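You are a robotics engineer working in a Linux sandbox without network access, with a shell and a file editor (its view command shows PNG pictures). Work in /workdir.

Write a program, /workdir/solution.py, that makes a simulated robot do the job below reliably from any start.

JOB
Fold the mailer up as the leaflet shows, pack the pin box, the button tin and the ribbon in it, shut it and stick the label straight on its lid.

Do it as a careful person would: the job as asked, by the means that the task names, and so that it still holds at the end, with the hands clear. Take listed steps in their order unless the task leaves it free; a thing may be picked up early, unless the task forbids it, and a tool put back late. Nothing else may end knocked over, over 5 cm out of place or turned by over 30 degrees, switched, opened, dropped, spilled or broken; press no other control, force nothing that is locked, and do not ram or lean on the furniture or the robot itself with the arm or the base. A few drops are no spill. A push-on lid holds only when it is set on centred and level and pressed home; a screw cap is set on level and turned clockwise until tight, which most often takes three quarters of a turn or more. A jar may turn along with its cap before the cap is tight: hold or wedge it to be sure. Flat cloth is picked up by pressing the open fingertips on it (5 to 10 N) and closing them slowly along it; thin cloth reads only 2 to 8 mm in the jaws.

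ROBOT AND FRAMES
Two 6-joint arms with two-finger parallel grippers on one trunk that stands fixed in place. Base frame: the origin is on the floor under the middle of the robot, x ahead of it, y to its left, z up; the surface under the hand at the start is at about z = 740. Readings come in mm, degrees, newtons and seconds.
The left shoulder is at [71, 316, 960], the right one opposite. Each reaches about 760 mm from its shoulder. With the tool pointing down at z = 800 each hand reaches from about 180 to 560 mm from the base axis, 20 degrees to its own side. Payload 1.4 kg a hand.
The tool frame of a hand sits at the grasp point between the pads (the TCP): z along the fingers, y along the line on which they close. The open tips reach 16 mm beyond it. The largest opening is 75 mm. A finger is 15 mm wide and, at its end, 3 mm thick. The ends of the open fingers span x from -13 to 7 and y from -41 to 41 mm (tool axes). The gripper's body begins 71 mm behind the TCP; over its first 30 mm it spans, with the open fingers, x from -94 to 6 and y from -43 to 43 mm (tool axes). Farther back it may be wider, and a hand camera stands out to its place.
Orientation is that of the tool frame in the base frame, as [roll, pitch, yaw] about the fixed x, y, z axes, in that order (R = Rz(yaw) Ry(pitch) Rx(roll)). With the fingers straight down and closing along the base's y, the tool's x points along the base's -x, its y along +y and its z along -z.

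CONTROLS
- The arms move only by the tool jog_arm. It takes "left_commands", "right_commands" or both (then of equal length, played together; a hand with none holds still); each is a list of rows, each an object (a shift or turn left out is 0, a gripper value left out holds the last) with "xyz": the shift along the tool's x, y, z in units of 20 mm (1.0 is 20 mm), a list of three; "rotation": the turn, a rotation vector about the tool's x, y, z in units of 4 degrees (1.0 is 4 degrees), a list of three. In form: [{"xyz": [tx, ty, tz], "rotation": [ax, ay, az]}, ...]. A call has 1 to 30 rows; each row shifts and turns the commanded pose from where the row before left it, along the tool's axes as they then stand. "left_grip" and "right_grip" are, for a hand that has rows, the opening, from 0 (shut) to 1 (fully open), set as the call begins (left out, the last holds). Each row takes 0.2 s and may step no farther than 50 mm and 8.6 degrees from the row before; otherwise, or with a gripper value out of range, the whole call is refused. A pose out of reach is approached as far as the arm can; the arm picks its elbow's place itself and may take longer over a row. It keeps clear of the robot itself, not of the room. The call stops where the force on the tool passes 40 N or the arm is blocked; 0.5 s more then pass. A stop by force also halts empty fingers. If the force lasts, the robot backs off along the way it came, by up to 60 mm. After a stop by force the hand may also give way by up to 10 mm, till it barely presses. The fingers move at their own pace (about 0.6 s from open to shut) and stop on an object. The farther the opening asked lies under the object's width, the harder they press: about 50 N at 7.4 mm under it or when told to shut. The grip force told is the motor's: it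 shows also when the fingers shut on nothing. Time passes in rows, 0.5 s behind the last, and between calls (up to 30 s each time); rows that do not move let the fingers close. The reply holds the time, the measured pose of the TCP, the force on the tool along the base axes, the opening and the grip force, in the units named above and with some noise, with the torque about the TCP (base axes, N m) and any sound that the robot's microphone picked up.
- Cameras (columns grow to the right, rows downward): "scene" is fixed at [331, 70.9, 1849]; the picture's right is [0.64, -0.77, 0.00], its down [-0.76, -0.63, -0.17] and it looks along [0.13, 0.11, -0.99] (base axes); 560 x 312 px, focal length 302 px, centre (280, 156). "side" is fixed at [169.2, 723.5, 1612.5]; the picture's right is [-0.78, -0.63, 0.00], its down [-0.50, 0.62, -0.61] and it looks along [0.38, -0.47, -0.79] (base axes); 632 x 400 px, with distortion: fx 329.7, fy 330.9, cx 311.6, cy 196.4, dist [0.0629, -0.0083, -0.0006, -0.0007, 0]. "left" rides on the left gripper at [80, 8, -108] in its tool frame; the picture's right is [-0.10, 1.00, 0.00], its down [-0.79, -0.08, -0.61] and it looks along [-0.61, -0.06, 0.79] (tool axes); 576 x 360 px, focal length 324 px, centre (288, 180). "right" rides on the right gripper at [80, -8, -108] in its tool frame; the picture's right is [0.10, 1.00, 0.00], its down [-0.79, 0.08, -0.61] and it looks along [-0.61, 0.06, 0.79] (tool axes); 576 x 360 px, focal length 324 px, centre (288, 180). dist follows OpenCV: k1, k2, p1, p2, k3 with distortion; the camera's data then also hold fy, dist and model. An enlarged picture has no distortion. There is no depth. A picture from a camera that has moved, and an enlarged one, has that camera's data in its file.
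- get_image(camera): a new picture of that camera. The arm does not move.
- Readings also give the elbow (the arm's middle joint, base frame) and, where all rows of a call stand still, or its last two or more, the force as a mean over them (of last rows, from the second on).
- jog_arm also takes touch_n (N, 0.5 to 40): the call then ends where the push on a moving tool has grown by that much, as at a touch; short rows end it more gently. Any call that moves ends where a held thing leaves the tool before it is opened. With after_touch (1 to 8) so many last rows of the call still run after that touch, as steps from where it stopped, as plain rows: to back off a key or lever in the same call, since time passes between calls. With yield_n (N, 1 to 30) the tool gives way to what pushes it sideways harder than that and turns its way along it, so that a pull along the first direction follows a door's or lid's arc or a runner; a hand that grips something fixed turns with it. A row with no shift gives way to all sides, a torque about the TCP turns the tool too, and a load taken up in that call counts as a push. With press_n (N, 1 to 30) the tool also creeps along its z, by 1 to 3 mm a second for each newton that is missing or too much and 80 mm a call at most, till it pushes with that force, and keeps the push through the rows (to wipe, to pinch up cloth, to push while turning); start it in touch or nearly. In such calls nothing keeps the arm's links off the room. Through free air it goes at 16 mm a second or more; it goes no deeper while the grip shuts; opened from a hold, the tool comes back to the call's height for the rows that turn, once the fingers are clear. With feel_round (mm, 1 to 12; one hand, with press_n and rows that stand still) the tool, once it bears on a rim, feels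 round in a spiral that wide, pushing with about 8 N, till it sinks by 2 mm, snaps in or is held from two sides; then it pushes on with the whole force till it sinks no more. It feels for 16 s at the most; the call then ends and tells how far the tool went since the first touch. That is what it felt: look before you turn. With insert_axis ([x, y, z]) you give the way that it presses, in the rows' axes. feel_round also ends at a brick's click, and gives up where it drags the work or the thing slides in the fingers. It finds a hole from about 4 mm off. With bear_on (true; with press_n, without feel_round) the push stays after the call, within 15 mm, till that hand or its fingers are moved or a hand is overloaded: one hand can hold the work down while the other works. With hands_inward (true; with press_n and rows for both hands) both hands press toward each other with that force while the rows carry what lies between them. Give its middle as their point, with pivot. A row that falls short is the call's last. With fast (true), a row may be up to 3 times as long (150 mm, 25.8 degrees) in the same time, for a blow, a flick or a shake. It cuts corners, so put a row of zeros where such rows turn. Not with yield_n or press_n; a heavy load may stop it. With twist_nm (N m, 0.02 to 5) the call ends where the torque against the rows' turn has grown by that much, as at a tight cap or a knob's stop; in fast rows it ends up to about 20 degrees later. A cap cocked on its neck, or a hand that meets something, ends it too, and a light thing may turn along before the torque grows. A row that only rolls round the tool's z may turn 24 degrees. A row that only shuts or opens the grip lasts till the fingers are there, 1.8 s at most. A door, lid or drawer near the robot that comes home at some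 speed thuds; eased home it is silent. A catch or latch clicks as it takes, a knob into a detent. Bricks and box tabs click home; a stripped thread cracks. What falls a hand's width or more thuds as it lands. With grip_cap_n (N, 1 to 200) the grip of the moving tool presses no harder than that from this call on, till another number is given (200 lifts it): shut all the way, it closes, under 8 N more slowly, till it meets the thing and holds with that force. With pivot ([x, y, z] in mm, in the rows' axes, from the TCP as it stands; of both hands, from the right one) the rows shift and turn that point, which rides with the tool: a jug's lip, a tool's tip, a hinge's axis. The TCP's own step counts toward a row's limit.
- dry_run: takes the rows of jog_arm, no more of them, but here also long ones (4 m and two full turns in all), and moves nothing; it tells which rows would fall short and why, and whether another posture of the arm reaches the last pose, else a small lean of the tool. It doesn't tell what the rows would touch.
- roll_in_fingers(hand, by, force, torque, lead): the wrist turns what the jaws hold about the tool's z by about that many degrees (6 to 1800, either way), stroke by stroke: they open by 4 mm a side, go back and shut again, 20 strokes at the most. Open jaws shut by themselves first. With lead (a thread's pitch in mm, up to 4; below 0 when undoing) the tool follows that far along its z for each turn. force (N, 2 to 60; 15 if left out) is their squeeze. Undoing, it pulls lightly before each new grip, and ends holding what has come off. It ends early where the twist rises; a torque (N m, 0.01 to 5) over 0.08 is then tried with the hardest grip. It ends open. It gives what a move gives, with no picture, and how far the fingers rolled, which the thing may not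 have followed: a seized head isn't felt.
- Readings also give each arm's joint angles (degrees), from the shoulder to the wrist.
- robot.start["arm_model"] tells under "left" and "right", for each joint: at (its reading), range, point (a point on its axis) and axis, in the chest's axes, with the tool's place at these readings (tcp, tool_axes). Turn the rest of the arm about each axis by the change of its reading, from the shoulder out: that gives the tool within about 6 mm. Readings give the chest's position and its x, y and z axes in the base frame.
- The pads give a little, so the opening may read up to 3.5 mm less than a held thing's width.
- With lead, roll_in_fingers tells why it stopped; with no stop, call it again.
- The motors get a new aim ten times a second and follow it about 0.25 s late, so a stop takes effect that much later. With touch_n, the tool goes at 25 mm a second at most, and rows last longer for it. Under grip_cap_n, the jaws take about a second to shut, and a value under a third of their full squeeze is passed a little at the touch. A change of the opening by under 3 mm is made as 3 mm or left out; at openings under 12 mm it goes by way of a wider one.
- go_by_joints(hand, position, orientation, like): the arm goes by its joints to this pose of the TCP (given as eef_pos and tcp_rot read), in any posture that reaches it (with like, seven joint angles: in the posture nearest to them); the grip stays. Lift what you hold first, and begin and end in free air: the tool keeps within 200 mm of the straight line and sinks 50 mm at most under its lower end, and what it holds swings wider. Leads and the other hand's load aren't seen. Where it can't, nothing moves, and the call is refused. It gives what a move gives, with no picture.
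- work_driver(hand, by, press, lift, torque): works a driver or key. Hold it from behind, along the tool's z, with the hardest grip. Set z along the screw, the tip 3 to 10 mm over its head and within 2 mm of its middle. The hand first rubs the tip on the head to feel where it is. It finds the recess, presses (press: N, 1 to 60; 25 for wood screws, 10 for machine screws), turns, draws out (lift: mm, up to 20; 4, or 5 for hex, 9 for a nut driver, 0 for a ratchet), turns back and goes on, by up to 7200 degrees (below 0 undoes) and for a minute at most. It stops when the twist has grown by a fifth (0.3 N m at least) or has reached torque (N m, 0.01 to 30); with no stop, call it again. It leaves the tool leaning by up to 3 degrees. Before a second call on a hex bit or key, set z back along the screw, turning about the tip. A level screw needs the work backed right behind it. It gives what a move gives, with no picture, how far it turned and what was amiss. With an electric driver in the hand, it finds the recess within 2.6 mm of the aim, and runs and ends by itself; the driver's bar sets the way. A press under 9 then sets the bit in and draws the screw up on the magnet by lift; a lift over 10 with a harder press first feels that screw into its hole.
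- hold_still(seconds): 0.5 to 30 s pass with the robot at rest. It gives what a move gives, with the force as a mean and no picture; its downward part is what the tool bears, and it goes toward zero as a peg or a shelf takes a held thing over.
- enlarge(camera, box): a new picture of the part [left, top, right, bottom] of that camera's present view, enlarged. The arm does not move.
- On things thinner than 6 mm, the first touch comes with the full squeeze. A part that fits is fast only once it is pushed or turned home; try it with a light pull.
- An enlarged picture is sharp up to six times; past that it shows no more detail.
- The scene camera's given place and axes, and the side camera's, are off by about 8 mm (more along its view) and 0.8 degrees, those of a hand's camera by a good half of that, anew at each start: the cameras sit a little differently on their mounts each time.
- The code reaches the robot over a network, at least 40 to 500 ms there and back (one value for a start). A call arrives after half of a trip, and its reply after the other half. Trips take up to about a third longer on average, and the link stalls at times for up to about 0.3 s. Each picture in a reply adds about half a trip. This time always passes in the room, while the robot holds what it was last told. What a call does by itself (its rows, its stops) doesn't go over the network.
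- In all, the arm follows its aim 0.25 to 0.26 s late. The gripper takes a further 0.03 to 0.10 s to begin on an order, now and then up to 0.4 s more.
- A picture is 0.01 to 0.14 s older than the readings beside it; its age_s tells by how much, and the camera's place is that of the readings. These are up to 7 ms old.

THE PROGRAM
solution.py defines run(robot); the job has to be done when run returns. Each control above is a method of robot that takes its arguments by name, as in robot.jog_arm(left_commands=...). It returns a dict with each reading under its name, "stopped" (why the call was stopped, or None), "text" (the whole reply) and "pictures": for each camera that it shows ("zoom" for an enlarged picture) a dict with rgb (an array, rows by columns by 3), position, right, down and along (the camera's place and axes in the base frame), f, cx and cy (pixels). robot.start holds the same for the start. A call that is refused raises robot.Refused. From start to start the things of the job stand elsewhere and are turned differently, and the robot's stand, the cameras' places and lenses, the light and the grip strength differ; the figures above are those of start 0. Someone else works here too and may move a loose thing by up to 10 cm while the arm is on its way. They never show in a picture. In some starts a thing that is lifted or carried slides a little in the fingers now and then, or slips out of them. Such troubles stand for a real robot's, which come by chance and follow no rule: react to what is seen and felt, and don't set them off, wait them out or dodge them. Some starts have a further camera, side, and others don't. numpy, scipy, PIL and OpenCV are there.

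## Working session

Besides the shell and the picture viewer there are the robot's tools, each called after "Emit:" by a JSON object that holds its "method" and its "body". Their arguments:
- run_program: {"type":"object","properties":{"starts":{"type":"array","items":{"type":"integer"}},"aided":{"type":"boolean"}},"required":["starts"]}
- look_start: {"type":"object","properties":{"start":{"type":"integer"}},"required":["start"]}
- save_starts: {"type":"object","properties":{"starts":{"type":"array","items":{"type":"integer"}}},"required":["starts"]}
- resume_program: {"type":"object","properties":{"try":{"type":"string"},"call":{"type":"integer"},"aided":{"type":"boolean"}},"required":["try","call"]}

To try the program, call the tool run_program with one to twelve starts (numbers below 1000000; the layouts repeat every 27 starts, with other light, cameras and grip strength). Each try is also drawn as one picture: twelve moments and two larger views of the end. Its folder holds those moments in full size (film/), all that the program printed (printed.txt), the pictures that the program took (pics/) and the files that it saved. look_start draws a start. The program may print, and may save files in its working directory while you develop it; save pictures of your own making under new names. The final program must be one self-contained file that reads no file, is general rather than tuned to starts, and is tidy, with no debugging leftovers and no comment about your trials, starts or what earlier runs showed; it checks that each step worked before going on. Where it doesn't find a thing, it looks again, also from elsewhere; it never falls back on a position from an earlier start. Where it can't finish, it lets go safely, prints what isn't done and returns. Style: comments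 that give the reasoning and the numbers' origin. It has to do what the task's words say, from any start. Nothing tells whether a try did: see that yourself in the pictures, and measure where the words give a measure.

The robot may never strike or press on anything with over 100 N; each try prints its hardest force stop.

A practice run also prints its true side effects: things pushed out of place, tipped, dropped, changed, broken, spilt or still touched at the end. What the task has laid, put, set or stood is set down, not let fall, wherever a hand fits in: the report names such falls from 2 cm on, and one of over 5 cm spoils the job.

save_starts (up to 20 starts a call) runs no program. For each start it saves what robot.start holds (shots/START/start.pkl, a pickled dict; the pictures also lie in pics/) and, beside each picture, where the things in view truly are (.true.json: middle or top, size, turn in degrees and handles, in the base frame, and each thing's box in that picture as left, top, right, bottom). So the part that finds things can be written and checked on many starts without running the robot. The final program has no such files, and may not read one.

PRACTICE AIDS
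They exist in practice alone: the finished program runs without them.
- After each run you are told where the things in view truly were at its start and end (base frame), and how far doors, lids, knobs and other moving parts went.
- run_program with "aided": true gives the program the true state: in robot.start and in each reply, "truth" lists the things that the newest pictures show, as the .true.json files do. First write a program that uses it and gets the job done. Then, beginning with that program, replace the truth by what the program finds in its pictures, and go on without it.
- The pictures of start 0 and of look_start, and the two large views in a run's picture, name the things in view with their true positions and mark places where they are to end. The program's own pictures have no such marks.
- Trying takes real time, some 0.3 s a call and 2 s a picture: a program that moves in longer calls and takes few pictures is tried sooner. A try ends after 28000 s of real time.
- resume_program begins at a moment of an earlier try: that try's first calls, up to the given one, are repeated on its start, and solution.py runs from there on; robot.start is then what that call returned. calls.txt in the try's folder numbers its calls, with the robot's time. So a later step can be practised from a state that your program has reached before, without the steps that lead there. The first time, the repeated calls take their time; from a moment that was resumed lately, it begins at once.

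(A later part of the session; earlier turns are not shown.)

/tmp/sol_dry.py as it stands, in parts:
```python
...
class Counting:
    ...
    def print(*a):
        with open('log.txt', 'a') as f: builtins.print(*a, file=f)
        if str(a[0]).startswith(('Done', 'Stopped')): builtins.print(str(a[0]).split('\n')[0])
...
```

Emit:
{"method": "run_program", "body": {"starts": [2032,2044,2047,2037,2049,2043,2027,2034,2039,2029,2035,2031]}}

```text
start 2032: the program ran to its end; ended at 2053 s after 1136 calls; force stops 0; side effects: none; picture: runs/104_start2032/film.png
truly, at the start (base frame, mm): mailer middle [436.0, 233.0, 741.0], turned -160.0 degrees; pin box middle [369.0, 557.0, 756.0], turned 24.0 degrees; mailer inside top [437.0, 230.0, 743.0], turned -160.0 degrees; button tin middle [392.0, 482.0, 756.0], turned 6.0 degrees; ribbon middle [345.0, 631.0, 756.0], turned 38.0 degrees; label middle [568.0, -115.0, 815.0], turned -82.0 degrees; mailer right lid wing middle [391.0, 50.0, 741.0], turned to 0.0 degrees (shut 90.0, open 0.0); mailer right back ear middle [358.0, 122.0, 741.0], turned to 0.0 degrees (shut 90.0, open 0.0); mailer right inner wall middle [256.0, 169.0, 741.0], turned to -0.0 degrees (shut 90.0, open 0.0); mailer right wall top middle [287.0, 180.0, 741.0], turned to -0.0 degrees (shut 90.0, open 0.0); mailer right front ear middle [305.0, 269.0, 741.0], turned to -0.0 degrees (shut 90.0, open 0.0); mailer right outer wall middle [319.0, 191.0, 741.0], turned to -0.0 degrees (shut 90.0, open 0.0); mailer front wall middle [409.0, 308.0, 741.0], turned to 0.0 degrees (shut 90.0, open 0.0); mailer lid middle [489.0, 85.0, 741.0], turned to -0.0 degrees (shut 90.0, open 0.0); mailer back wall middle [463.0, 158.0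, 741.0], turned to -0.0 degrees (shut 90.0, open 0.0); mailer tuck flap middle [514.0, 15.0, 741.0], turned to -0.0 degrees (shut 90.0, open 0.0)
truly, at the end (base frame, mm): mailer middle [417.0, 92.0, 741.0], turned -84.0 degrees; pin box middle [420.0, 41.0, 751.0], turned 0.0 degrees; mailer inside top [421.0, 92.0, 743.0], turned -84.0 degrees; button tin middle [433.0, 95.0, 751.0], turned 56.0 degrees; ribbon middle [401.0, 137.0, 751.0], turned 89.0 degrees; label middle [414.0, 91.0, 802.0], turned -84.0 degrees; mailer right wall top middle [426.0, 2.0, 802.0], turned to 93.9 degrees (shut 90.0, open 0.0); parts board middle [369.0, 557.0, 744.0], turned 18.0 degrees; mailer left wall top middle [408.0, 182.0, 802.0], turned to 93.3 degrees (shut 90.0, open 0.0); mailer right front ear middle [398.0, -1.0, 771.0], turned to 89.4 degrees (shut 90.0, open 0.0); mailer right outer wall middle [426.0, -1.0, 772.0], turned to 89.6 degrees (shut 90.0, open 0.0); mailer right inner wall middle [425.0, 6.0, 772.0], turned to 85.5 degrees (shut 90.0, open 0.0); mailer right lid wing middle [426.0, 13.0, 778.0], turned to 96.0 degrees (shut 90.0, open 0.0); mailer left front ear middle [380.0, 179.0, 771.0], turned to 89.4 degrees (shut 90.0, open 0.0); mailer left outer wall middle [407.0, 185.0, 772.0], turned to 89.6 degrees (shut 90.0, open 0.0); mailer right back ear middle [453.0, 5.0, 770.0], turned to 89.4 degrees (shut 90.0, open 0.0)
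truly, parts that move: mailer right lid wing turns from 90 (shut) to 0 (open) degrees: 0 at the start, 0 to 161.8 on the way, 96 at the end; mailer right back ear turns from 90 (shut) to 0 (open) degrees: 0 at the start, -44.5 to 140.9 on the way, 89.4 at the end; mailer right inner wall turns from 90 (shut) to 0 (open) degrees: -0 at the start, -0 to 132.7 on the way, 85.5 at the end; mailer right wall top turns from 90 (shut) to 0 (open) degrees: -0 at the start, -0 to 94.8 on the way, 93.9 at the end; mailer right front ear turns from 90 (shut) to 0 (open) degrees: -0 at the start, -33.8 to 146.8 on the way, 89.4 at the end; mailer right outer wall turns from 90 (shut) to 0 (open) degrees: -0 at the start, -0.1 to 90.5 on the way, 89.6 at the end; mailer front wall turns from 90 (shut) to 0 (open) degrees: 0 at the start, 0 to 137.7 on the way, 89.2 at the end; mailer lid turns from 90 (shut) to 0 (open) degrees: -0 at the start, -25.5 to 91.5 on the way, 91.5 at the end
Done: the mailer is folded, packed, shut and labelled.

start 2044: the program ran to its end; ended at 2287 s after 1234 calls; force stops 2, the hardest at 40 N; side effects: none; picture: runs/104_start2044/film.png
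truly, at the start (base frame, mm): mailer middle [359.0, 32.0, 741.0], turned -83.0 degrees; pin box middle [530.0, 335.0, 756.0], turned -36.0 degrees; mailer inside top [363.0, 33.0, 743.0], turned -83.0 degrees; button tin middle [478.0, 277.0, 756.0], turned -54.0 degrees; ribbon middle [582.0, 393.0, 756.0], turned -22.0 degrees; label middle [545.0, -230.0, 815.0], turned -114.0 degrees; mailer right inner wall middle [382.0, -157.0, 741.0], turned to -0.0 degrees (shut 90.0, open 0.0); mailer right wall top middle [378.0, -124.0, 741.0], turned to -0.0 degrees (shut 90.0, open 0.0); label feeder middle [584.0, -247.0, 777.0], turned -114.0 degrees; mailer right front ear middle [295.0, -88.0, 741.0], turned to -0.0 degrees (shut 90.0, open 0.0); mailer right outer wall middle [374.0, -91.0, 741.0], turned to -0.0 degrees (shut 90.0, open 0.0); mailer right back ear middle [450.0, -69.0, 741.0], turned to 0.0 degrees (shut 90.0, open 0.0); parts board middle [530.0, 335.0, 744.0], turned -42.0 degrees; mailer left inner wall middle [336.0, 222.0, 741.0], turned to -0.0 degrees (shut 90.0, open 0.0)
truly, at the end (base frame, mm): mailer middle [432.0, 18.0, 741.0], turned -97.0 degrees; pin box middle [426.0, -32.0, 751.0], turned -13.0 degrees; mailer inside top [436.0, 17.0, 743.0], turned -97.0 degrees; button tin middle [447.0, 12.0, 751.0], turned 31.0 degrees; ribbon middle [426.0, 64.0, 751.0], turned 31.0 degrees; label middle [429.0, 17.0, 802.0], turned -96.0 degrees; mailer right wall top middle [421.0, -72.0, 802.0], turned to 93.6 degrees (shut 90.0, open 0.0); mailer right outer wall middle [420.0, -75.0, 772.0], turned to 89.6 degrees (shut 90.0, open 0.0); mailer right front ear middle [393.0, -68.0, 771.0], turned to 89.4 degrees (shut 90.0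, open 0.0); mailer right inner wall middle [421.0, -68.0, 772.0], turned to 85.7 degrees (shut 90.0, open 0.0); mailer right lid wing middle [424.0, -62.0, 778.0], turned to 95.4 degrees (shut 90.0, open 0.0); label feeder middle [584.0, -247.0, 777.0], turned -114.0 degrees; mailer right back ear middle [448.0, -75.0, 770.0], turned to 89.4 degrees (shut 90.0, open 0.0); parts board middle [530.0, 335.0, 744.0], turned -42.0 degrees; mailer left wall top middle [442.0, 107.0, 802.0], turned to 93.5 degrees (shut 90.0, open 0.0); mailer left front ear middle [414.0, 111.0, 771.0], turned to 89.4 degrees (shut 90.0, open 0.0)
truly, parts that move: mailer right inner wall turns from 90 (shut) to 0 (open) degrees: -0 at the start, -0.3 to 131.9 on the way, 85.7 at the end; mailer right wall top turns from 90 (shut) to 0 (open) degrees: -0 at the start, -9.3 to 95.4 on the way, 93.6 at the end; mailer right front ear turns from 90 (shut) to 0 (open) degrees: -0 at the start, -0 to 146.3 on the way, 89.4 at the end; mailer right outer wall turns from 90 (shut) to 0 (open) degrees: -0 at the start, -0.1 to 91.4 on the way, 89.6 at the end; mailer right back ear turns from 90 (shut) to 0 (open) degrees: 0 at the start, -14.8 to 150.5 on the way, 89.4 at the end; mailer left inner wall turns from 90 (shut) to 0 (open) degrees: -0 at the start, -0 to 132.8 on the way, 85.8 at the end; mailer left wall top turns from 90 (shut) to 0 (open) degrees: -0 at the start, -0.9 to 94.9 on the way, 93.5 at the end; mailer left outer wall turns from 90 (shut) to 0 (open) degrees: -0 at the start, -0.1 to 90.5 on the way, 89.6 at the end
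Done: the mailer is folded, packed, shut and labelled.

start 2047: the program ran to its end; ended at 2513 s after 1285 calls; force stops 1, the hardest at 40 N; side effects: none; picture: runs/104_start2047/film.png
truly, at the start (base frame, mm): mailer middle [450.0, -38.0, 741.0], turned -134.0 degrees; pin box middle [692.0, 272.0, 756.0], turned -124.0 degrees; mailer inside top [453.0, -41.0, 743.0], turned -134.0 degrees; button tin middle [632.0, 323.0, 756.0], turned -142.0 degrees; ribbon middle [751.0, 222.0, 756.0], turned -110.0 degrees; label middle [464.0, -360.0, 815.0], turned -112.0 degrees; mailer right wall top middle [339.0, -151.0, 741.0], turned to -0.0 degrees (shut 90.0, open 0.0); mailer right inner wall middle [316.0, -174.0, 741.0], turned to -0.0 degrees (shut 90.0, open 0.0); mailer right outer wall middle [363.0, -127.0, 741.0], turned to -0.0 degrees (shut 90.0, open 0.0); mailer right front ear middle [316.0, -63.0, 741.0], turned to -0.0 degrees (shut 90.0, open 0.0); mailer right back ear middle [427.0, -172.0, 741.0], turned to 0.0 degrees (shut 90.0, open 0.0); mailer front wall middle [393.0, 17.0, 741.0], turned to 0.0 degrees (shut 90.0, open 0.0); mailer back wall middle [507.0, -94.0, 741.0], turned to -0.0 degrees (shut 90.0, open 0.0); mailer right lid wing middle [489.0, -223.0, 741.0], turned to 0.0 degrees (shut 90.0, open 0.0); mailer lid middle [562.0, -148.0, 741.0], turned to -0.0 degrees (shut 90.0, open 0.0); mailer left front ear middle [472.0, 96.0, 741.0], turned to -0.0 degrees (shut 90.0, open 0.0)
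truly, at the end (base frame, mm): mailer middle [449.0, 112.0, 741.0], turned -82.0 degrees; pin box middle [450.0, 62.0, 751.0], turned -177.0 degrees; mailer inside top [453.0, 112.0, 743.0], turned -82.0 degrees; button tin middle [466.0, 113.0, 751.0], turned -75.0 degrees; ribbon middle [436.0, 157.0, 751.0], turned -16.0 degrees; label middle [449.0, 111.0, 802.0], turned -83.0 degrees; mailer left wall top middle [437.0, 201.0, 802.0], turned to 93.9 degrees (shut 90.0, open 0.0); label feeder middle [504.0, -376.0, 777.0], turned -112.0 degrees; mailer left front ear middle [409.0, 197.0, 771.0], turned to 89.4 degrees (shut 90.0, open 0.0); mailer left outer wall middle [436.0, 205.0, 772.0], turned to 89.6 degrees (shut 90.0, open 0.0); mailer left inner wall middle [437.0, 198.0, 772.0], turned to 85.4 degrees (shut 90.0, open 0.0); mailer left lid wing middle [439.0, 192.0, 778.0], turned to 94.3 degrees (shut 90.0, open 0.0); mailer left back ear middle [463.0, 205.0, 770.0], turned to 89.4 degrees (shut 90.0, open 0.0); mailer lid middle [449.0, 112.0, 800.0], turned to 91.5 degrees (shut 90.0, open 0.0); mailer front wall middle [400.0, 105.0, 772.0], turned to 89.2 degrees (shut 90.0, open 0.0); mailer tuck flap middle [403.0, 106.0, 771.0], turned to 88.1 degrees (shut 90.0, open 0.0)
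truly, parts that move: mailer right wall top turns from 90 (shut) to 0 (open) degrees: -0 at the start, -0.2 to 94.9 on the way, 93.6 at the end; mailer right inner wall turns from 90 (shut) to 0 (open) degrees: -0 at the start, -0.2 to 133.2 on the way, 85.7 at the end; mailer right outer wall turns from 90 (shut) to 0 (open) degrees: -0 at the start, -0.1 to 90.5 on the way, 89.6 at the end; mailer right front ear turns from 90 (shut) to 0 (open) degrees: -0 at the start, -0 to 149.1 on the way, 89.4 at the end; mailer right back ear turns from 90 (shut) to 0 (open) degrees: 0 at the start, -48.4 to 144 on the way, 89.4 at the end; mailer front wall turns from 90 (shut) to 0 (open) degrees: 0 at the start, 0 to 123.9 on the way, 89.2 at the end; mailer back wall turns from 90 (shut) to 0 (open) degrees: -0 at the start, -0 to 149.6 on the way, 91.3 at the end; mailer right lid wing turns from 90 (shut) to 0 (open) degrees: 0 at the start, 0 to 161.6 on the way, 95.8 at the end
A try to pack the ribbon was broken off: the ribbon was moved.
A try to pack the ribbon was broken off: an arm was stopped on its way.
Done: the mailer is folded, packed, shut and labelled.

start 2037: the program ran to its end; ended at 2152 s after 1187 calls; force stops 0; side effects: none; picture: runs/104_start2037/film.png
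truly, at the start (base frame, mm): mailer middle [306.0, -122.0, 741.0], turned -88.0 degrees; pin box middle [607.0, 114.0, 756.0], turned -78.0 degrees; mailer inside top [310.0, -122.0, 743.0], turned -88.0 degrees; button tin middle [529.0, 106.0, 756.0], turned -96.0 degrees; ribbon middle [684.0, 121.0, 756.0], turned -64.0 degrees; label middle [393.0, -500.0, 815.0], turned -84.0 degrees; mailer right outer wall middle [312.0, -246.0, 741.0], turned to -0.0 degrees (shut 90.0, open 0.0); mailer right back ear middle [389.0, -229.0, 741.0], turned to 0.0 degrees (shut 90.0, open 0.0); mailer right wall top middle [313.0, -279.0, 741.0], turned to -0.0 degrees (shut 90.0, open 0.0); mailer back wall middle [386.0, -118.0, 741.0], turned to -0.0 degrees (shut 90.0, open 0.0); mailer right inner wall middle [314.0, -312.0, 741.0], turned to -0.0 degrees (shut 90.0, open 0.0); mailer right front ear middle [233.0, -236.0, 741.0], turned to -0.0 degrees (shut 90.0, open 0.0); mailer right lid wing middle [468.0, -219.0, 741.0], turned to 0.0 degrees (shut 90.0, open 0.0); mailer front wall middle [227.0, -125.0, 741.0], turned to 0.0 degrees (shut 90.0, open 0.0); mailer lid middle [464.0, -115.0, 741.0], turned to -0.0 degrees (shut 90.0, open 0.0); mailer left back ear middle [379.0, -7.0, 741.0], turned to 0.0 degrees (shut 90.0, open 0.0)
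truly, at the end (base frame, mm): mailer middle [455.0, -58.0, 741.0], turned -83.0 degrees; pin box middle [456.0, -106.0, 751.0], turned 1.0 degrees; mailer inside top [459.0, -57.0, 743.0], turned -83.0 degrees; button tin middle [471.0, -52.0, 751.0], turned 15.0 degrees; ribbon middle [439.0, -14.0, 751.0], turned -24.0 degrees; label middle [453.0, -59.0, 802.0], turned -84.0 degrees; label feeder middle [436.0, -496.0, 777.0], turned -84.0 degrees; mailer right wall top middle [465.0, -147.0, 802.0], turned to 93.3 degrees (shut 90.0, open 0.0); mailer right front ear middle [437.0, -151.0, 771.0], turned to 89.4 degrees (shut 90.0, open 0.0); mailer right outer wall middle [465.0, -151.0, 772.0], turned to 89.6 degrees (shut 90.0, open 0.0); mailer right inner wall middle [465.0, -144.0, 772.0], turned to 86.0 degrees (shut 90.0, open 0.0); mailer right lid wing middle [466.0, -137.0, 778.0], turned to 95.3 degrees (shut 90.0, open 0.0); mailer left wall top middle [445.0, 32.0, 802.0], turned to 94.0 degrees (shut 90.0, open 0.0); mailer right back ear middle [492.0, -144.0, 770.0], turned to 89.4 degrees (shut 90.0, open 0.0); mailer left outer wall middle [444.0, 35.0, 772.0], turned to 89.6 degrees (shut 90.0, open 0.0); mailer left front ear middle [417.0, 29.0, 771.0], turned to 89.4 degrees (shut 90.0, open 0.0)
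truly, parts that move: mailer right outer wall turns from 90 (shut) to 0 (open) degrees: -0 at the start, -0.1 to 90.5 on the way, 89.6 at the end; mailer right back ear turns from 90 (shut) to 0 (open) degrees: 0 at the start, -20.9 to 144.5 on the way, 89.4 at the end; mailer right wall top turns from 90 (shut) to 0 (open) degrees: -0 at the start, -0.9 to 94.9 on the way, 93.3 at the end; mailer back wall turns from 90 (shut) to 0 (open) degrees: -0 at the start, -0 to 149.7 on the way, 91.3 at the end; mailer right inner wall turns from 90 (shut) to 0 (open) degrees: -0 at the start, -0.3 to 129.7 on the way, 86 at the end; mailer right front ear turns from 90 (shut) to 0 (open) degrees: -0 at the start, -0 to 150 on the way, 89.4 at the end; mailer right lid wing turns from 90 (shut) to 0 (open) degrees: 0 at the start, 0 to 160.6 on the way, 95.3 at the end; mailer front wall turns from 90 (shut) to 0 (open) degrees: 0 at the start, 0 to 131.8 on the way, 89.2 at the end
A try to pack the ribbon was broken off: the ribbon was moved.
Done: the mailer is folded, packed, shut and labelled.

start 2049: the program ran to its end; ended at 2804 s after 1434 calls; force stops 0; side effects: none; picture: runs/104_start2049/film.png
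truly, at the start (base frame, mm): mailer middle [293.0, 13.0, 741.0], turned -67.0 degrees; pin box middle [345.0, 350.0, 756.0], turned -89.0 degrees; mailer inside top [297.0, 14.0, 743.0], turned -67.0 degrees; button tin middle [267.0, 356.0, 756.0], turned -107.0 degrees; ribbon middle [422.0, 343.0, 756.0], turned -75.0 degrees; label middle [438.0, -186.0, 815.0], turned -95.0 degrees; parts board middle [345.0, 350.0, 744.0], turned -95.0 degrees; mailer front wall middle [221.0, -18.0, 741.0], turned to 0.0 degrees (shut 90.0, open 0.0); mailer back wall middle [367.0, 44.0, 741.0], turned to -0.0 degrees (shut 90.0, open 0.0); mailer right front ear middle [265.0, -120.0, 741.0], turned to -0.0 degrees (shut 90.0, open 0.0); mailer right outer wall middle [342.0, -102.0, 741.0], turned to -0.0 degrees (shut 90.0, open 0.0); mailer left front ear middle [178.0, 85.0, 741.0], turned to -0.0 degrees (shut 90.0, open 0.0); mailer left lid wing middle [398.0, 170.0, 741.0], turned to 0.0 degrees (shut 90.0, open 0.0); mailer left outer wall middle [245.0, 127.0, 741.0], turned to -0.0 degrees (shut 90.0, open 0.0); mailer right back ear middle [409.0, -60.0, 741.0], turned to 0.0 degrees (shut 90.0, open 0.0); mailer right wall top middle [355.0, -133.0, 741.0], turned to -0.0 degrees (shut 90.0, open 0.0)
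truly, at the end (base frame, mm): mailer middle [415.0, 92.0, 741.0], turned -76.0 degrees; pin box middle [421.0, 44.0, 751.0], turned 9.0 degrees; mailer inside top [419.0, 93.0, 743.0], turned -76.0 degrees; button tin middle [430.0, 99.0, 751.0], turned -164.0 degrees; ribbon middle [394.0, 136.0, 751.0], turned -53.0 degrees; label middle [416.0, 91.0, 802.0], turned -75.0 degrees; parts board middle [341.0, 361.0, 744.0], turned -90.0 degrees; label feeder middle [481.0, -190.0, 777.0], turned -94.0 degrees; mailer left wall top middle [393.0, 180.0, 802.0], turned to 93.0 degrees (shut 90.0, open 0.0); mailer right wall top middle [437.0, 5.0, 802.0], turned to 94.8 degrees (shut 90.0, open 0.0); mailer left outer wall middle [392.0, 183.0, 772.0], turned to 89.6 degrees (shut 90.0, open 0.0); mailer left front ear middle [366.0, 173.0, 771.0], turned to 89.4 degrees (shut 90.0, open 0.0); mailer left inner wall middle [394.0, 176.0, 772.0], turned to 86.3 degrees (shut 90.0, open 0.0); mailer right front ear middle [410.0, -2.0, 771.0], turned to 89.4 degrees (shut 90.0, open 0.0); mailer left lid wing middle [397.0, 171.0, 778.0], turned to 94.3 degrees (shut 90.0, open 0.0); mailer left back ear middle [419.0, 186.0, 770.0], turned to 89.4 degrees (shut 90.0, open 0.0)
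truly, parts that move: mailer front wall turns from 90 (shut) to 0 (open) degrees: 0 at the start, -0.5 to 132.8 on the way, 89.2 at the end; mailer back wall turns from 90 (shut) to 0 (open) degrees: -0 at the start, -0 to 151.6 on the way, 91.3 at the end; mailer right front ear turns from 90 (shut) to 0 (open) degrees: -0 at the start, -0 to 143.5 on the way, 89.4 at the end; mailer right outer wall turns from 90 (shut) to 0 (open) degrees: -0 at the start, -0 to 90.5 on the way, 89.6 at the end; mailer left front ear turns from 90 (shut) to 0 (open) degrees: -0 at the start, -27.7 to 148.5 on the way, 89.4 at the end; mailer left lid wing turns from 90 (shut) to 0 (open) degrees: 0 at the start, 0 to 158.8 on the way, 94.3 at the end; mailer left outer wall turns from 90 (shut) to 0 (open) degrees: -0 at the start, -0.1 to 90.5 on the way, 89.6 at the end; mailer right back ear turns from 90 (shut) to 0 (open) degrees: 0 at the start, -24.4 to 140.4 on the way, 89.4 at the end
A try to lift the right inner wall was broken off: the hands have no room for it.
A try to fold in the right front ear was broken off: the hands have no room for it.
A try to fold in the right front ear was broken off: the hands have no room for it.
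A try to fold in the right back ear was broken off: the hands have no room for it.
A try to fold in the right back ear was broken off: the hands have no room for it.
A try to fold in the left back ear was broken off: the hands have no room for it.
A try to fold in the right back ear was broken off: the hands have no room for it.
A try to raise the left side was broken off: the hands have no room for it.
A try to roll the right inner wall over was broken off: the hands have no room for it.
A try to roll the right inner wall over was broken off: the hands have no room for it.
Done: the mailer is folded, packed, shut and labelled.

start 2043: the program ran to its end; ended at 2326 s after 1247 calls; force stops 2, the hardest at 40 N; side effects: none; picture: runs/104_start2043/film.png
truly, at the start (base frame, mm): mailer middle [432.0, -18.0, 741.0], turned -117.0 degrees; pin box middle [456.0, 371.0, 756.0], turned -31.0 degrees; mailer inside top [435.0, -20.0, 743.0], turned -117.0 degrees; button tin middle [409.0, 308.0, 756.0], turned -49.0 degrees; ribbon middle [503.0, 433.0, 756.0], turned -17.0 degrees; label middle [479.0, -276.0, 815.0], turned -94.0 degrees; mailer right inner wall middle [346.0, -189.0, 741.0], turned to -0.0 degrees (shut 90.0, open 0.0); label feeder middle [522.0, -279.0, 777.0], turned -94.0 degrees; mailer right wall top middle [361.0, -159.0, 741.0], turned to -0.0 degrees (shut 90.0, open 0.0); parts board middle [456.0, 371.0, 744.0], turned -37.0 degrees; mailer right outer wall middle [376.0, -129.0, 741.0], turned to -0.0 degrees (shut 90.0, open 0.0); mailer right back ear middle [452.0, -153.0, 741.0], turned to 0.0 degrees (shut 90.0, open 0.0); mailer right lid wing middle [526.0, -182.0, 741.0], turned to 0.0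 degrees (shut 90.0, open 0.0); mailer right front ear middle [312.0, -83.0, 741.0], turned to -0.0 degrees (shut 90.0, open 0.0)
truly, at the end (base frame, mm): mailer middle [390.0, -44.0, 741.0], turned -104.0 degrees; pin box middle [373.0, -90.0, 751.0], turned -20.0 degrees; mailer inside top [394.0, -45.0, 743.0], turned -104.0 degrees; button tin middle [408.0, -47.0, 751.0], turned 10.0 degrees; ribbon middle [392.0, 4.0, 751.0], turned 45.0 degrees; label middle [388.0, -45.0, 802.0], turned -105.0 degrees; mailer right wall top middle [368.0, -131.0, 802.0], turned to 94.0 degrees (shut 90.0, open 0.0); mailer right outer wall middle [367.0, -134.0, 772.0], turned to 89.6 degrees (shut 90.0, open 0.0); mailer right lid wing middle [372.0, -122.0, 778.0], turned to 94.3 degrees (shut 90.0, open 0.0); mailer right back ear middle [394.0, -138.0, 770.0], turned to 89.4 degrees (shut 90.0, open 0.0); mailer right inner wall middle [369.0, -127.0, 772.0], turned to 85.3 degrees (shut 90.0, open 0.0); mailer right front ear middle [341.0, -124.0, 771.0], turned to 89.4 degrees (shut 90.0, open 0.0); label feeder middle [522.0, -279.0, 777.0], turned -94.0 degrees; parts board middle [456.0, 370.0, 744.0], turned -37.0 degrees; mailer lid middle [390.0, -44.0, 800.0], turned to 91.5 degrees (shut 90.0, open 0.0); mailer back wall middle [437.0, -56.0, 772.0], turned to 91.3 degrees (shut 90.0, open 0.0)
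truly, parts that move: mailer right inner wall turns from 90 (shut) to 0 (open) degrees: -0 at the start, -0.3 to 106 on the way, 85.3 at the end; mailer right wall top turns from 90 (shut) to 0 (open) degrees: -0 at the start, -0 to 95 on the way, 94 at the end; mailer right outer wall turns from 90 (shut) to 0 (open) degrees: -0 at the start, -0.1 to 90.5 on the way, 89.6 at the end; mailer right back ear turns from 90 (shut) to 0 (open) degrees: 0 at the start, -30.9 to 149.3 on the way, 89.4 at the end; mailer right lid wing turns from 90 (shut) to 0 (open) degrees: 0 at the start, -0.5 to 159.4 on the way, 94.3 at the end; mailer right front ear turns from 90 (shut) to 0 (open) degrees: -0 at the start, -0 to 142.2 on the way, 89.4 at the end; mailer left front ear turns from 90 (shut) to 0 (open) degrees: -0 at the start, -10.1 to 142.7 on the way, 89.4 at the end; mailer left inner wall turns from 90 (shut) to 0 (open) degrees: -0 at the start, -0 to 137.1 on the way, 85.4 at the end
Done: the mailer is folded, packed, shut and labelled.

start 2027: the program ran to its end; ended at 2077 s after 1022 calls; force stops 1, the hardest at 40 N; side effects: none; picture: runs/104_start2027/film.png
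truly, at the start (base frame, mm): mailer middle [342.0, -5.0, 741.0], turned -86.0 degrees; pin box middle [394.0, 351.0, 756.0], turned 142.0 degrees; mailer inside top [346.0, -5.0, 743.0], turned -86.0 degrees; button tin middle [448.0, 407.0, 756.0], turned 124.0 degrees; ribbon middle [339.0, 294.0, 756.0], turned 156.0 degrees; label middle [576.0, -270.0, 815.0], turned -113.0 degrees; mailer front wall middle [263.0, -11.0, 741.0], turned to 0.0 degrees (shut 90.0, open 0.0); mailer right front ear middle [273.0, -122.0, 741.0], turned to -0.0 degrees (shut 90.0, open 0.0); mailer left front ear middle [256.0, 100.0, 741.0], turned to -0.0 degrees (shut 90.0, open 0.0); mailer right outer wall middle [351.0, -129.0, 741.0], turned to -0.0 degrees (shut 90.0, open 0.0); mailer left inner wall middle [328.0, 185.0, 741.0], turned to -0.0 degrees (shut 90.0, open 0.0); mailer back wall middle [422.0, 1.0, 741.0], turned to -0.0 degrees (shut 90.0, open 0.0); mailer left outer wall middle [333.0, 119.0, 741.0], turned to -0.0 degrees (shut 90.0, open 0.0); mailer left wall top middle [330.0, 153.0, 741.0], turned to -0.0 degrees (shut 90.0, open 0.0); mailer right wall top middle [354.0, -162.0, 741.0], turned to -0.0 degrees (shut 90.0, open 0.0); mailer right back ear middle [428.0, -110.0, 741.0], turned to 0.0 degrees (shut 90.0, open 0.0)
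truly, at the end (base frame, mm): mailer middle [401.0, -5.0, 741.0], turned -90.0 degrees; mailer inside top [405.0, -5.0, 743.0], turned -90.0 degrees; ribbon middle [386.0, 44.0, 751.0], turned -114.0 degrees; label middle [399.0, -4.0, 802.0], turned -90.0 degrees; parts board middle [394.0, 351.0, 744.0], turned 136.0 degrees; mailer right wall top middle [400.0, -95.0, 802.0], turned to 93.6 degrees (shut 90.0, open 0.0); mailer left wall top middle [401.0, 85.0, 802.0], turned to 94.1 degrees (shut 90.0, open 0.0); mailer right front ear middle [372.0, -95.0, 771.0], turned to 89.4 degrees (shut 90.0, open 0.0); mailer right outer wall middle [400.0, -98.0, 772.0], turned to 89.6 degrees (shut 90.0, open 0.0); mailer right inner wall middle [400.0, -91.0, 772.0], turned to 85.7 degrees (shut 90.0, open 0.0); mailer right lid wing middle [402.0, -86.0, 778.0], turned to 93.4 degrees (shut 90.0, open 0.0); mailer left front ear middle [373.0, 85.0, 771.0], turned to 89.4 degrees (shut 90.0, open 0.0); mailer right back ear middle [427.0, -95.0, 770.0], turned to 89.4 degrees (shut 90.0, open 0.0); mailer left outer wall middle [401.0, 89.0, 772.0], turned to 89.6 degrees (shut 90.0, open 0.0); mailer left inner wall middle [401.0, 81.0, 772.0], turned to 85.2 degrees (shut 90.0, open 0.0); mailer left lid wing middle [403.0, 76.0, 778.0], turned to 93.0 degrees (shut 90.0, open 0.0)
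truly, parts that move: mailer front wall turns from 90 (shut) to 0 (open) degrees: 0 at the start, -0.1 to 131 on the way, 89.2 at the end; mailer right front ear turns from 90 (shut) to 0 (open) degrees: -0 at the start, -11.9 to 148.4 on the way, 89.4 at the end; mailer left front ear turns from 90 (shut) to 0 (open) degrees: -0 at the start, -0 to 145.5 on the way, 89.4 at the end; mailer right outer wall turns from 90 (shut) to 0 (open) degrees: -0 at the start, -0.1 to 90.5 on the way, 89.6 at the end; mailer left inner wall turns from 90 (shut) to 0 (open) degrees: -0 at the start, -0 to 136.4 on the way, 85.2 at the end; mailer back wall turns from 90 (shut) to 0 (open) degrees: -0 at the start, -0 to 151.6 on the way, 91.3 at the end; mailer left outer wall turns from 90 (shut) to 0 (open) degrees: -0 at the start, -0.1 to 90.5 on the way, 89.6 at the end; mailer left wall top turns from 90 (shut) to 0 (open) degrees: -0 at the start, -0.1 to 94.9 on the way, 94.1 at the end
Done: the mailer is folded, packed, shut and labelled.

start 2034: the program ran to its end; ended at 2604 s after 1358 calls; force stops 0; side effects: none; picture: runs/104_start2034/film.png
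truly, at the start (base frame, mm): mailer middle [290.0, 108.0, 741.0], turned -122.0 degrees; pin box middle [339.0, 439.0, 756.0], turned -70.0 degrees; mailer inside top [293.0, 106.0, 743.0], turned -122.0 degrees; button tin middle [263.0, 421.0, 756.0], turned -88.0 degrees; ribbon middle [415.0, 458.0, 756.0], turned -56.0 degrees; label middle [457.0, -217.0, 815.0], turned -89.0 degrees; mailer right outer wall middle [224.0, 3.0, 741.0], turned to -0.0 degrees (shut 90.0, open 0.0); mailer right back ear middle [297.0, -28.0, 741.0], turned to 0.0 degrees (shut 90.0, open 0.0); mailer right wall top middle [206.0, -26.0, 741.0], turned to -0.0 degrees (shut 90.0, open 0.0); mailer back wall middle [357.0, 65.0, 741.0], turned to -0.0 degrees (shut 90.0, open 0.0); mailer right front ear middle [165.0, 55.0, 741.0], turned to -0.0 degrees (shut 90.0, open 0.0); mailer right inner wall middle [188.0, -54.0, 741.0], turned to -0.0 degrees (shut 90.0, open 0.0); mailer front wall middle [223.0, 150.0, 741.0], turned to 0.0 degrees (shut 90.0, open 0.0); mailer right lid wing middle [367.0, -64.0, 741.0], turned to 0.0 degrees (shut 90.0, open 0.0); mailer lid middle [423.0, 24.0, 741.0], turned to -0.0 degrees (shut 90.0, open 0.0); parts board middle [339.0, 439.0, 744.0], turned -76.0 degrees
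truly, at the end (base frame, mm): mailer middle [410.0, 143.0, 741.0], turned -87.0 degrees; pin box middle [406.0, 95.0, 751.0], turned 178.0 degrees; mailer inside top [414.0, 143.0, 743.0], turned -87.0 degrees; button tin middle [425.0, 144.0, 751.0], turned -162.0 degrees; ribbon middle [399.0, 189.0, 751.0], turned 8.0 degrees; label middle [410.0, 143.0, 802.0], turned -88.0 degrees; parts board middle [339.0, 439.0, 744.0], turned -76.0 degrees; mailer left wall top middle [406.0, 233.0, 802.0], turned to 93.1 degrees (shut 90.0, open 0.0); label feeder middle [499.0, -215.0, 777.0], turned -89.0 degrees; mailer left front ear middle [378.0, 232.0, 771.0], turned to 89.4 degrees (shut 90.0, open 0.0); mailer left outer wall middle [406.0, 237.0, 772.0], turned to 89.6 degrees (shut 90.0, open 0.0); mailer left lid wing middle [408.0, 224.0, 778.0], turned to 93.5 degrees (shut 90.0, open 0.0); mailer left inner wall middle [406.0, 230.0, 772.0], turned to 86.2 degrees (shut 90.0, open 0.0); mailer left back ear middle [433.0, 235.0, 770.0], turned to 89.4 degrees (shut 90.0, open 0.0); mailer lid middle [410.0, 143.0, 800.0], turned to 91.5 degrees (shut 90.0, open 0.0); mailer front wall middle [361.0, 141.0, 772.0], turned to 89.2 degrees (shut 90.0, open 0.0)
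truly, parts that move: mailer right outer wall turns from 90 (shut) to 0 (open) degrees: -0 at the start, -0.1 to 90.5 on the way, 89.6 at the end; mailer right back ear turns from 90 (shut) to 0 (open) degrees: 0 at the start, -19.3 to 147.4 on the way, 89.4 at the end; mailer right wall top turns from 90 (shut) to 0 (open) degrees: -0 at the start, -0.1 to 95.1 on the way, 94 at the end; mailer back wall turns from 90 (shut) to 0 (open) degrees: -0 at the start, -0 to 150.2 on the way, 91.3 at the end; mailer right front ear turns from 90 (shut) to 0 (open) degrees: -0 at the start, -0 to 143 on the way, 89.4 at the end; mailer right inner wall turns from 90 (shut) to 0 (open) degrees: -0 at the start, -0 to 124.8 on the way, 85.3 at the end; mailer front wall turns from 90 (shut) to 0 (open) degrees: 0 at the start, 0 to 132.1 on the way, 89.2 at the end; mailer right lid wing turns from 90 (shut) to 0 (open) degrees: 0 at the start, -8.7 to 160.9 on the way, 95.9 at the end
A try to fold in the left back ear was broken off: the hands have no room for it.
Done: the mailer is folded, packed, shut and labelled.

start 2039: the program ran to its end; ended at 1943 s after 1071 calls; force stops 0; side effects: none; picture: runs/104_start2039/film.png
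truly, at the start (base frame, mm): mailer middle [390.0, 88.0, 741.0], turned -99.0 degrees; pin box middle [473.0, 448.0, 756.0], turned -130.0 degrees; mailer inside top [394.0, 88.0, 743.0], turned -99.0 degrees; button tin middle [419.0, 504.0, 756.0], turned -148.0 degrees; ribbon middle [527.0, 391.0, 756.0], turned -116.0 degrees; label middle [628.0, -244.0, 815.0], turned -65.0 degrees; mailer right front ear middle [296.0, -10.0, 741.0], turned to -0.0 degrees (shut 90.0, open 0.0); mailer right outer wall middle [372.0, -34.0, 741.0], turned to -0.0 degrees (shut 90.0, open 0.0); mailer right wall top middle [367.0, -68.0, 741.0], turned to -0.0 degrees (shut 90.0, open 0.0); mailer front wall middle [312.0, 100.0, 741.0], turned to 0.0 degrees (shut 90.0, open 0.0); mailer right inner wall middle [362.0, -100.0, 741.0], turned to -0.0 degrees (shut 90.0, open 0.0); mailer right back ear middle [451.0, -33.0, 741.0], turned to 0.0 degrees (shut 90.0, open 0.0); mailer back wall middle [469.0, 77.0, 741.0], turned to -0.0 degrees (shut 90.0, open 0.0); mailer left front ear middle [330.0, 210.0, 741.0], turned to -0.0 degrees (shut 90.0, open 0.0); mailer right lid wing middle [530.0, -38.0, 741.0], turned to 0.0 degrees (shut 90.0, open 0.0); mailer left outer wall middle [409.0, 211.0, 741.0], turned to -0.0 degrees (shut 90.0, open 0.0)
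truly, at the end (base frame, mm): mailer middle [435.0, 26.0, 741.0], turned -89.0 degrees; pin box middle [429.0, -24.0, 751.0], turned 177.0 degrees; mailer inside top [439.0, 26.0, 743.0], turned -89.0 degrees; button tin middle [451.0, 27.0, 751.0], turned -88.0 degrees; ribbon middle [423.0, 72.0, 751.0], turned -39.0 degrees; label middle [435.0, 27.0, 802.0], turned -89.0 degrees; mailer right wall top middle [438.0, -64.0, 802.0], turned to 93.6 degrees (shut 90.0, open 0.0); parts board middle [473.0, 448.0, 744.0], turned -136.0 degrees; mailer right front ear middle [410.0, -65.0, 771.0], turned to 89.4 degrees (shut 90.0, open 0.0); mailer right outer wall middle [438.0, -67.0, 772.0], turned to 89.6 degrees (shut 90.0, open 0.0); mailer right inner wall middle [438.0, -60.0, 772.0], turned to 85.8 degrees (shut 90.0, open 0.0); mailer right lid wing middle [439.0, -54.0, 778.0], turned to 94.0 degrees (shut 90.0, open 0.0); mailer right back ear middle [465.0, -63.0, 770.0], turned to 89.4 degrees (shut 90.0, open 0.0); mailer left wall top middle [433.0, 116.0, 802.0], turned to 94.0 degrees (shut 90.0, open 0.0); mailer left front ear middle [405.0, 115.0, 771.0], turned to 89.4 degrees (shut 90.0, open 0.0); mailer left outer wall middle [433.0, 120.0, 772.0], turned to 89.6 degrees (shut 90.0, open 0.0)
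truly, parts that move: mailer right front ear turns from 90 (shut) to 0 (open) degrees: -0 at the start, -0.1 to 150.4 on the way, 89.4 at the end; mailer right outer wall turns from 90 (shut) to 0 (open) degrees: -0 at the start, -0.2 to 90.5 on the way, 89.6 at the end; mailer right wall top turns from 90 (shut) to 0 (open) degrees: -0 at the start, -0.6 to 95.1 on the way, 93.6 at the end; mailer front wall turns from 90 (shut) to 0 (open) degrees: 0 at the start, -0.9 to 123.4 on the way, 89.2 at the end; mailer right inner wall turns from 90 (shut) to 0 (open) degrees: -0 at the start, -0 to 133.1 on the way, 85.8 at the end; mailer right back ear turns from 90 (shut) to 0 (open) degrees: 0 at the start, -46.7 to 144.4 on the way, 89.4 at the end; mailer back wall turns from 90 (shut) to 0 (open) degrees: -0 at the start, -0.2 to 149.2 on the way, 91.3 at the end; mailer left front ear turns from 90 (shut) to 0 (open) degrees: -0 at the start, -18.8 to 143.2 on the way, 89.4 at the end
Done: the mailer is folded, packed, shut and labelled.

start 2029: the program ran to its end; ended at 2270 s after 1246 calls; force stops 2, the hardest at 49 N; side effects: none; picture: runs/104_start2029/film.png
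truly, at the start (base frame, mm): mailer middle [299.0, 51.0, 741.0], turned -123.0 degrees; pin box middle [469.0, 397.0, 756.0], turned -167.0 degrees; mailer inside top [303.0, 49.0, 743.0], turned -123.0 degrees; button tin middle [459.0, 474.0, 756.0], turned 175.0 degrees; ribbon middle [479.0, 320.0, 756.0], turned -153.0 degrees; label middle [416.0, -267.0, 815.0], turned -106.0 degrees; mailer right outer wall middle [231.0, -52.0, 741.0], turned to -0.0 degrees (shut 90.0, open 0.0); mailer front wall middle [233.0, 95.0, 741.0], turned to 0.0 degrees (shut 90.0, open 0.0); mailer back wall middle [366.0, 7.0, 741.0], turned to -0.0 degrees (shut 90.0, open 0.0); mailer right front ear middle [173.0, 1.0, 741.0], turned to -0.0 degrees (shut 90.0, open 0.0); mailer right back ear middle [303.0, -85.0, 741.0], turned to 0.0 degrees (shut 90.0, open 0.0); mailer right wall top middle [213.0, -81.0, 741.0], turned to -0.0 degrees (shut 90.0, open 0.0); parts board middle [469.0, 397.0, 744.0], turned -173.0 degrees; mailer right inner wall middle [194.0, -108.0, 741.0], turned to -0.0 degrees (shut 90.0, open 0.0); mailer lid middle [431.0, -35.0, 741.0], turned to -0.0 degrees (shut 90.0, open 0.0); mailer left outer wall middle [367.0, 155.0, 741.0], turned to -0.0 degrees (shut 90.0, open 0.0)
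truly, at the end (base frame, mm): mailer middle [399.0, 172.0, 741.0], turned -71.0 degrees; pin box middle [408.0, 122.0, 751.0], turned -166.0 degrees; mailer inside top [403.0, 173.0, 743.0], turned -71.0 degrees; button tin middle [415.0, 178.0, 751.0], turned -107.0 degrees; ribbon middle [375.0, 212.0, 751.0], turned 122.0 degrees; label middle [396.0, 172.0, 802.0], turned -71.0 degrees; mailer left wall top middle [370.0, 258.0, 802.0], turned to 93.9 degrees (shut 90.0, open 0.0); mailer left outer wall middle [369.0, 261.0, 772.0], turned to 89.6 degrees (shut 90.0, open 0.0); mailer left back ear middle [396.0, 266.0, 770.0], turned to 89.4 degrees (shut 90.0, open 0.0); parts board middle [469.0, 397.0, 744.0], turned -172.0 degrees; label feeder middle [457.0, -278.0, 777.0], turned -106.0 degrees; mailer left lid wing middle [375.0, 249.0, 778.0], turned to 93.5 degrees (shut 90.0, open 0.0); mailer left inner wall middle [371.0, 254.0, 772.0], turned to 85.4 degrees (shut 90.0, open 0.0); mailer left front ear middle [344.0, 249.0, 771.0], turned to 89.4 degrees (shut 90.0, open 0.0); mailer lid middle [399.0, 172.0, 800.0], turned to 91.5 degrees (shut 90.0, open 0.0); mailer back wall middle [445.0, 187.0, 772.0], turned to 91.3 degrees (shut 90.0, open 0.0)
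truly, parts that move: mailer right outer wall turns from 90 (shut) to 0 (open) degrees: -0 at the start, -0.1 to 90.4 on the way, 89.6 at the end; mailer front wall turns from 90 (shut) to 0 (open) degrees: 0 at the start, 0 to 125.2 on the way, 89.2 at the end; mailer back wall turns from 90 (shut) to 0 (open) degrees: -0 at the start, -0 to 152.2 on the way, 91.3 at the end; mailer right front ear turns from 90 (shut) to 0 (open) degrees: -0 at the start, -0 to 143.7 on the way, 89.4 at the end; mailer right back ear turns from 90 (shut) to 0 (open) degrees: 0 at the start, -33 to 145.8 on the way, 89.4 at the end; mailer right wall top turns from 90 (shut) to 0 (open) degrees: -0 at the start, -0.7 to 94.9 on the way, 94 at the end; mailer right inner wall turns from 90 (shut) to 0 (open) degrees: -0 at the start, -0 to 134 on the way, 85.3 at the end; mailer lid turns from 90 (shut) to 0 (open) degrees: -0 at the start, -19.2 to 91.5 on the way, 91.5 at the end
A try to raise the right side was broken off: an arm was stopped on its way.
Done: the mailer is folded, packed, shut and labelled.

start 2035: the program ran to its end; ended at 2368 s after 1189 calls; force stops 0; side effects: none; picture: runs/104_start2035/film.png
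truly, at the start (base frame, mm): mailer middle [348.0, -54.0, 741.0], turned -107.0 degrees; pin box middle [601.0, 220.0, 756.0], turned -94.0 degrees; mailer inside top [352.0, -55.0, 743.0], turned -107.0 degrees; button tin middle [524.0, 233.0, 756.0], turned -112.0 degrees; ribbon middle [678.0, 207.0, 756.0], turned -80.0 degrees; label middle [434.0, -371.0, 815.0], turned -114.0 degrees; mailer right outer wall middle [312.0, -172.0, 741.0], turned to -0.0 degrees (shut 90.0, open 0.0); mailer right front ear middle [241.0, -137.0, 741.0], turned to -0.0 degrees (shut 90.0, open 0.0); mailer right wall top middle [302.0, -205.0, 741.0], turned to -0.0 degrees (shut 90.0, open 0.0); mailer right back ear middle [390.0, -183.0, 741.0], turned to 0.0 degrees (shut 90.0, open 0.0); mailer front wall middle [273.0, -30.0, 741.0], turned to 0.0 degrees (shut 90.0, open 0.0); mailer right inner wall middle [293.0, -236.0, 741.0], turned to -0.0 degrees (shut 90.0, open 0.0); mailer back wall middle [424.0, -77.0, 741.0], turned to -0.0 degrees (shut 90.0, open 0.0); mailer right lid wing middle [468.0, -199.0, 741.0], turned to 0.0 degrees (shut 90.0, open 0.0); mailer lid middle [499.0, -100.0, 741.0], turned to -0.0 degrees (shut 90.0, open 0.0); mailer left front ear middle [306.0, 76.0, 741.0], turned to -0.0 degrees (shut 90.0, open 0.0)
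truly, at the end (base frame, mm): mailer middle [427.0, 82.0, 741.0], turned -83.0 degrees; pin box middle [428.0, 31.0, 751.0], turned -177.0 degrees; mailer inside top [431.0, 83.0, 743.0], turned -83.0 degrees; button tin middle [441.0, 86.0, 751.0], turned -32.0 degrees; ribbon middle [408.0, 129.0, 751.0], turned -41.0 degrees; label middle [428.0, 81.0, 802.0], turned -83.0 degrees; label feeder middle [473.0, -389.0, 777.0], turned -114.0 degrees; mailer left wall top middle [415.0, 172.0, 802.0], turned to 93.6 degrees (shut 90.0, open 0.0); mailer left outer wall middle [415.0, 175.0, 772.0], turned to 89.6 degrees (shut 90.0, open 0.0); mailer left front ear middle [387.0, 168.0, 771.0], turned to 89.4 degrees (shut 90.0, open 0.0); mailer left inner wall middle [416.0, 168.0, 772.0], turned to 85.7 degrees (shut 90.0, open 0.0); mailer left lid wing middle [418.0, 162.0, 778.0], turned to 94.3 degrees (shut 90.0, open 0.0); mailer left back ear middle [442.0, 175.0, 770.0], turned to 89.4 degrees (shut 90.0, open 0.0); mailer lid middle [427.0, 82.0, 800.0], turned to 91.5 degrees (shut 90.0, open 0.0); mailer right wall top middle [438.0, -7.0, 802.0], turned to 93.7 degrees (shut 90.0, open 0.0); mailer front wall middle [378.0, 76.0, 772.0], turned to 89.2 degrees (shut 90.0, open 0.0)
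truly, parts that move: mailer right outer wall turns from 90 (shut) to 0 (open) degrees: -0 at the start, -0.1 to 90.5 on the way, 89.6 at the end; mailer right front ear turns from 90 (shut) to 0 (open) degrees: -0 at the start, -0 to 149.3 on the way, 89.4 at the end; mailer right wall top turns from 90 (shut) to 0 (open) degrees: -0 at the start, -0.4 to 95.2 on the way, 93.7 at the end; mailer right back ear turns from 90 (shut) to 0 (open) degrees: 0 at the start, -46.3 to 149.8 on the way, 89.4 at the end; mailer front wall turns from 90 (shut) to 0 (open) degrees: 0 at the start, -0.1 to 131.5 on the way, 89.2 at the end; mailer right inner wall turns from 90 (shut) to 0 (open) degrees: -0 at the start, -0.2 to 134.9 on the way, 85.6 at the end; mailer back wall turns from 90 (shut) to 0 (open) degrees: -0 at the start, -0 to 148.3 on the way, 91.3 at the end; mailer right lid wing turns from 90 (shut) to 0 (open) degrees: 0 at the start, 0 to 158.3 on the way, 94.2 at the end
Done: the mailer is folded, packed, shut and labelled.

start 2031: the program ran to its end; ended at 3241 s after 1444 calls; force stops 0; side effects: none; picture: runs/104_start2031/film.png
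truly, at the start (base frame, mm): mailer middle [434.0, -84.0, 741.0], turned -106.0 degrees; pin box middle [555.0, 250.0, 756.0], turned 10.0 degrees; mailer inside top [438.0, -85.0, 743.0], turned -106.0 degrees; button tin middle [561.0, 172.0, 756.0], turned -8.0 degrees; ribbon middle [549.0, 328.0, 756.0], turned 24.0 degrees; label middle [505.0, -343.0, 815.0], turned -116.0 degrees; mailer right inner wall middle [380.0, -267.0, 741.0], turned to -0.0 degrees (shut 90.0, open 0.0); mailer right wall top middle [390.0, -235.0, 741.0], turned to -0.0 degrees (shut 90.0, open 0.0); label feeder middle [543.0, -362.0, 777.0], turned -116.0 degrees; mailer right outer wall middle [399.0, -203.0, 741.0], turned to -0.0 degrees (shut 90.0, open 0.0); mailer right front ear middle [328.0, -169.0, 741.0], turned to -0.0 degrees (shut 90.0, open 0.0); mailer right back ear middle [478.0, -213.0, 741.0], turned to 0.0 degrees (shut 90.0, open 0.0); mailer right lid wing middle [556.0, -228.0, 741.0], turned to 0.0 degrees (shut 90.0, open 0.0)
truly, at the end (base frame, mm): mailer middle [440.0, 12.0, 741.0], turned -95.0 degrees; pin box middle [430.0, -38.0, 751.0], turned -9.0 degrees; mailer inside top [444.0, 12.0, 743.0], turned -95.0 degrees; button tin middle [456.0, 11.0, 751.0], turned 46.0 degrees; ribbon middle [433.0, 57.0, 751.0], turned 114.0 degrees; label middle [443.0, 7.0, 802.0], turned -95.0 degrees; label feeder middle [543.0, -362.0, 777.0], turned -117.0 degrees; mailer left wall top middle [447.0, 102.0, 802.0], turned to 93.5 degrees (shut 90.0, open 0.0); parts board middle [555.0, 250.0, 744.0], turned 4.0 degrees; mailer left front ear middle [420.0, 104.0, 771.0], turned to 89.4 degrees (shut 90.0, open 0.0); mailer right wall top middle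 [433.0, -78.0, 802.0], turned to 93.9 degrees (shut 90.0, open 0.0); mailer left outer wall middle [448.0, 105.0, 772.0], turned to 89.6 degrees (shut 90.0, open 0.0); mailer left inner wall middle [447.0, 98.0, 772.0], turned to 85.8 degrees (shut 90.0, open 0.0); mailer left lid wing middle [448.0, 91.0, 778.0], turned to 96.0 degrees (shut 90.0, open 0.0); mailer right front ear middle [405.0, -76.0, 771.0], turned to 89.4 degrees (shut 90.0, open 0.0); mailer right outer wall middle [433.0, -81.0, 772.0], turned to 89.6 degrees (shut 90.0, open 0.0)
truly, parts that move: mailer right inner wall turns from 90 (shut) to 0 (open) degrees: -0 at the start, -0.1 to 125.2 on the way, 85.4 at the end; mailer right wall top turns from 90 (shut) to 0 (open) degrees: -0 at the start, -0.1 to 94.9 on the way, 93.9 at the end; mailer right outer wall turns from 90 (shut) to 0 (open) degrees: -0 at the start, -0.1 to 90.5 on the way, 89.6 at the end; mailer right front ear turns from 90 (shut) to 0 (open) degrees: -0 at the start, -0 to 146 on the way, 89.4 at the end; mailer right back ear turns from 90 (shut) to 0 (open) degrees: 0 at the start, -20.2 to 149.2 on the way, 89.4 at the end; mailer right lid wing turns from 90 (shut) to 0 (open) degrees: 0 at the start, 0 to 159.5 on the way, 94.7 at the end; mailer left inner wall turns from 90 (shut) to 0 (open) degrees: -0 at the start, -0.1 to 133.6 on the way, 85.8 at the end; mailer left front ear turns from 90 (shut) to 0 (open) degrees: -0 at the start, -15.2 to 145.8 on the way, 89.4 at the end
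A try to fold up the back wall was broken off: an arm was stopped on its way.
Done: the mailer is folded, packed, shut and labelled.
```

```bash
cd /workdir && cp solution.py old/final_104.py && cp -r src old/src_104; grep -c "#dev" solution.py; ls runs/104_start2027 runs/104_start2027/film; head -5 runs/104_start2027/calls.txt; cat runs/104_start2027/printed.txt; python3 -c "
from PIL import Image
print(Image.open('runs/104_start2027/film.png').size)"; for d in runs/104_*; do echo $d $(grep -c -i -E "thud|slip|left the" $d/calls.txt); done
```

```text
0
runs/104_start2027:
calls.txt
film
film.png
pics
printed.txt
solution.py

runs/104_start2027/film:
00_0s.png
01_40s.png
02_121s.png
03_149s.png
04_317s.png
05_495s.png
06_686s.png
07_847s.png
08_1176s.png
09_1451s.png
10_1879s.png
11_2077s.png
1 0.3 s get_image
2 6.1 s jog_arm
3 13.0 s jog_arm
4 14.2 s jog_arm
5 14.5 s get_image
Done: the mailer is folded, packed, shut and labelled.
(1280, 1000)
runs/104_start2027 0
runs/104_start2029 0
runs/104_start2031 0
runs/104_start2032 0
runs/104_start2034 0
runs/104_start2035 0
runs/104_start2037 0
runs/104_start2039 0
runs/104_start2043 0
runs/104_start2044 0
runs/104_start2047 0
runs/104_start2049 0
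```

View /workdir/runs/104_start2027/film.png

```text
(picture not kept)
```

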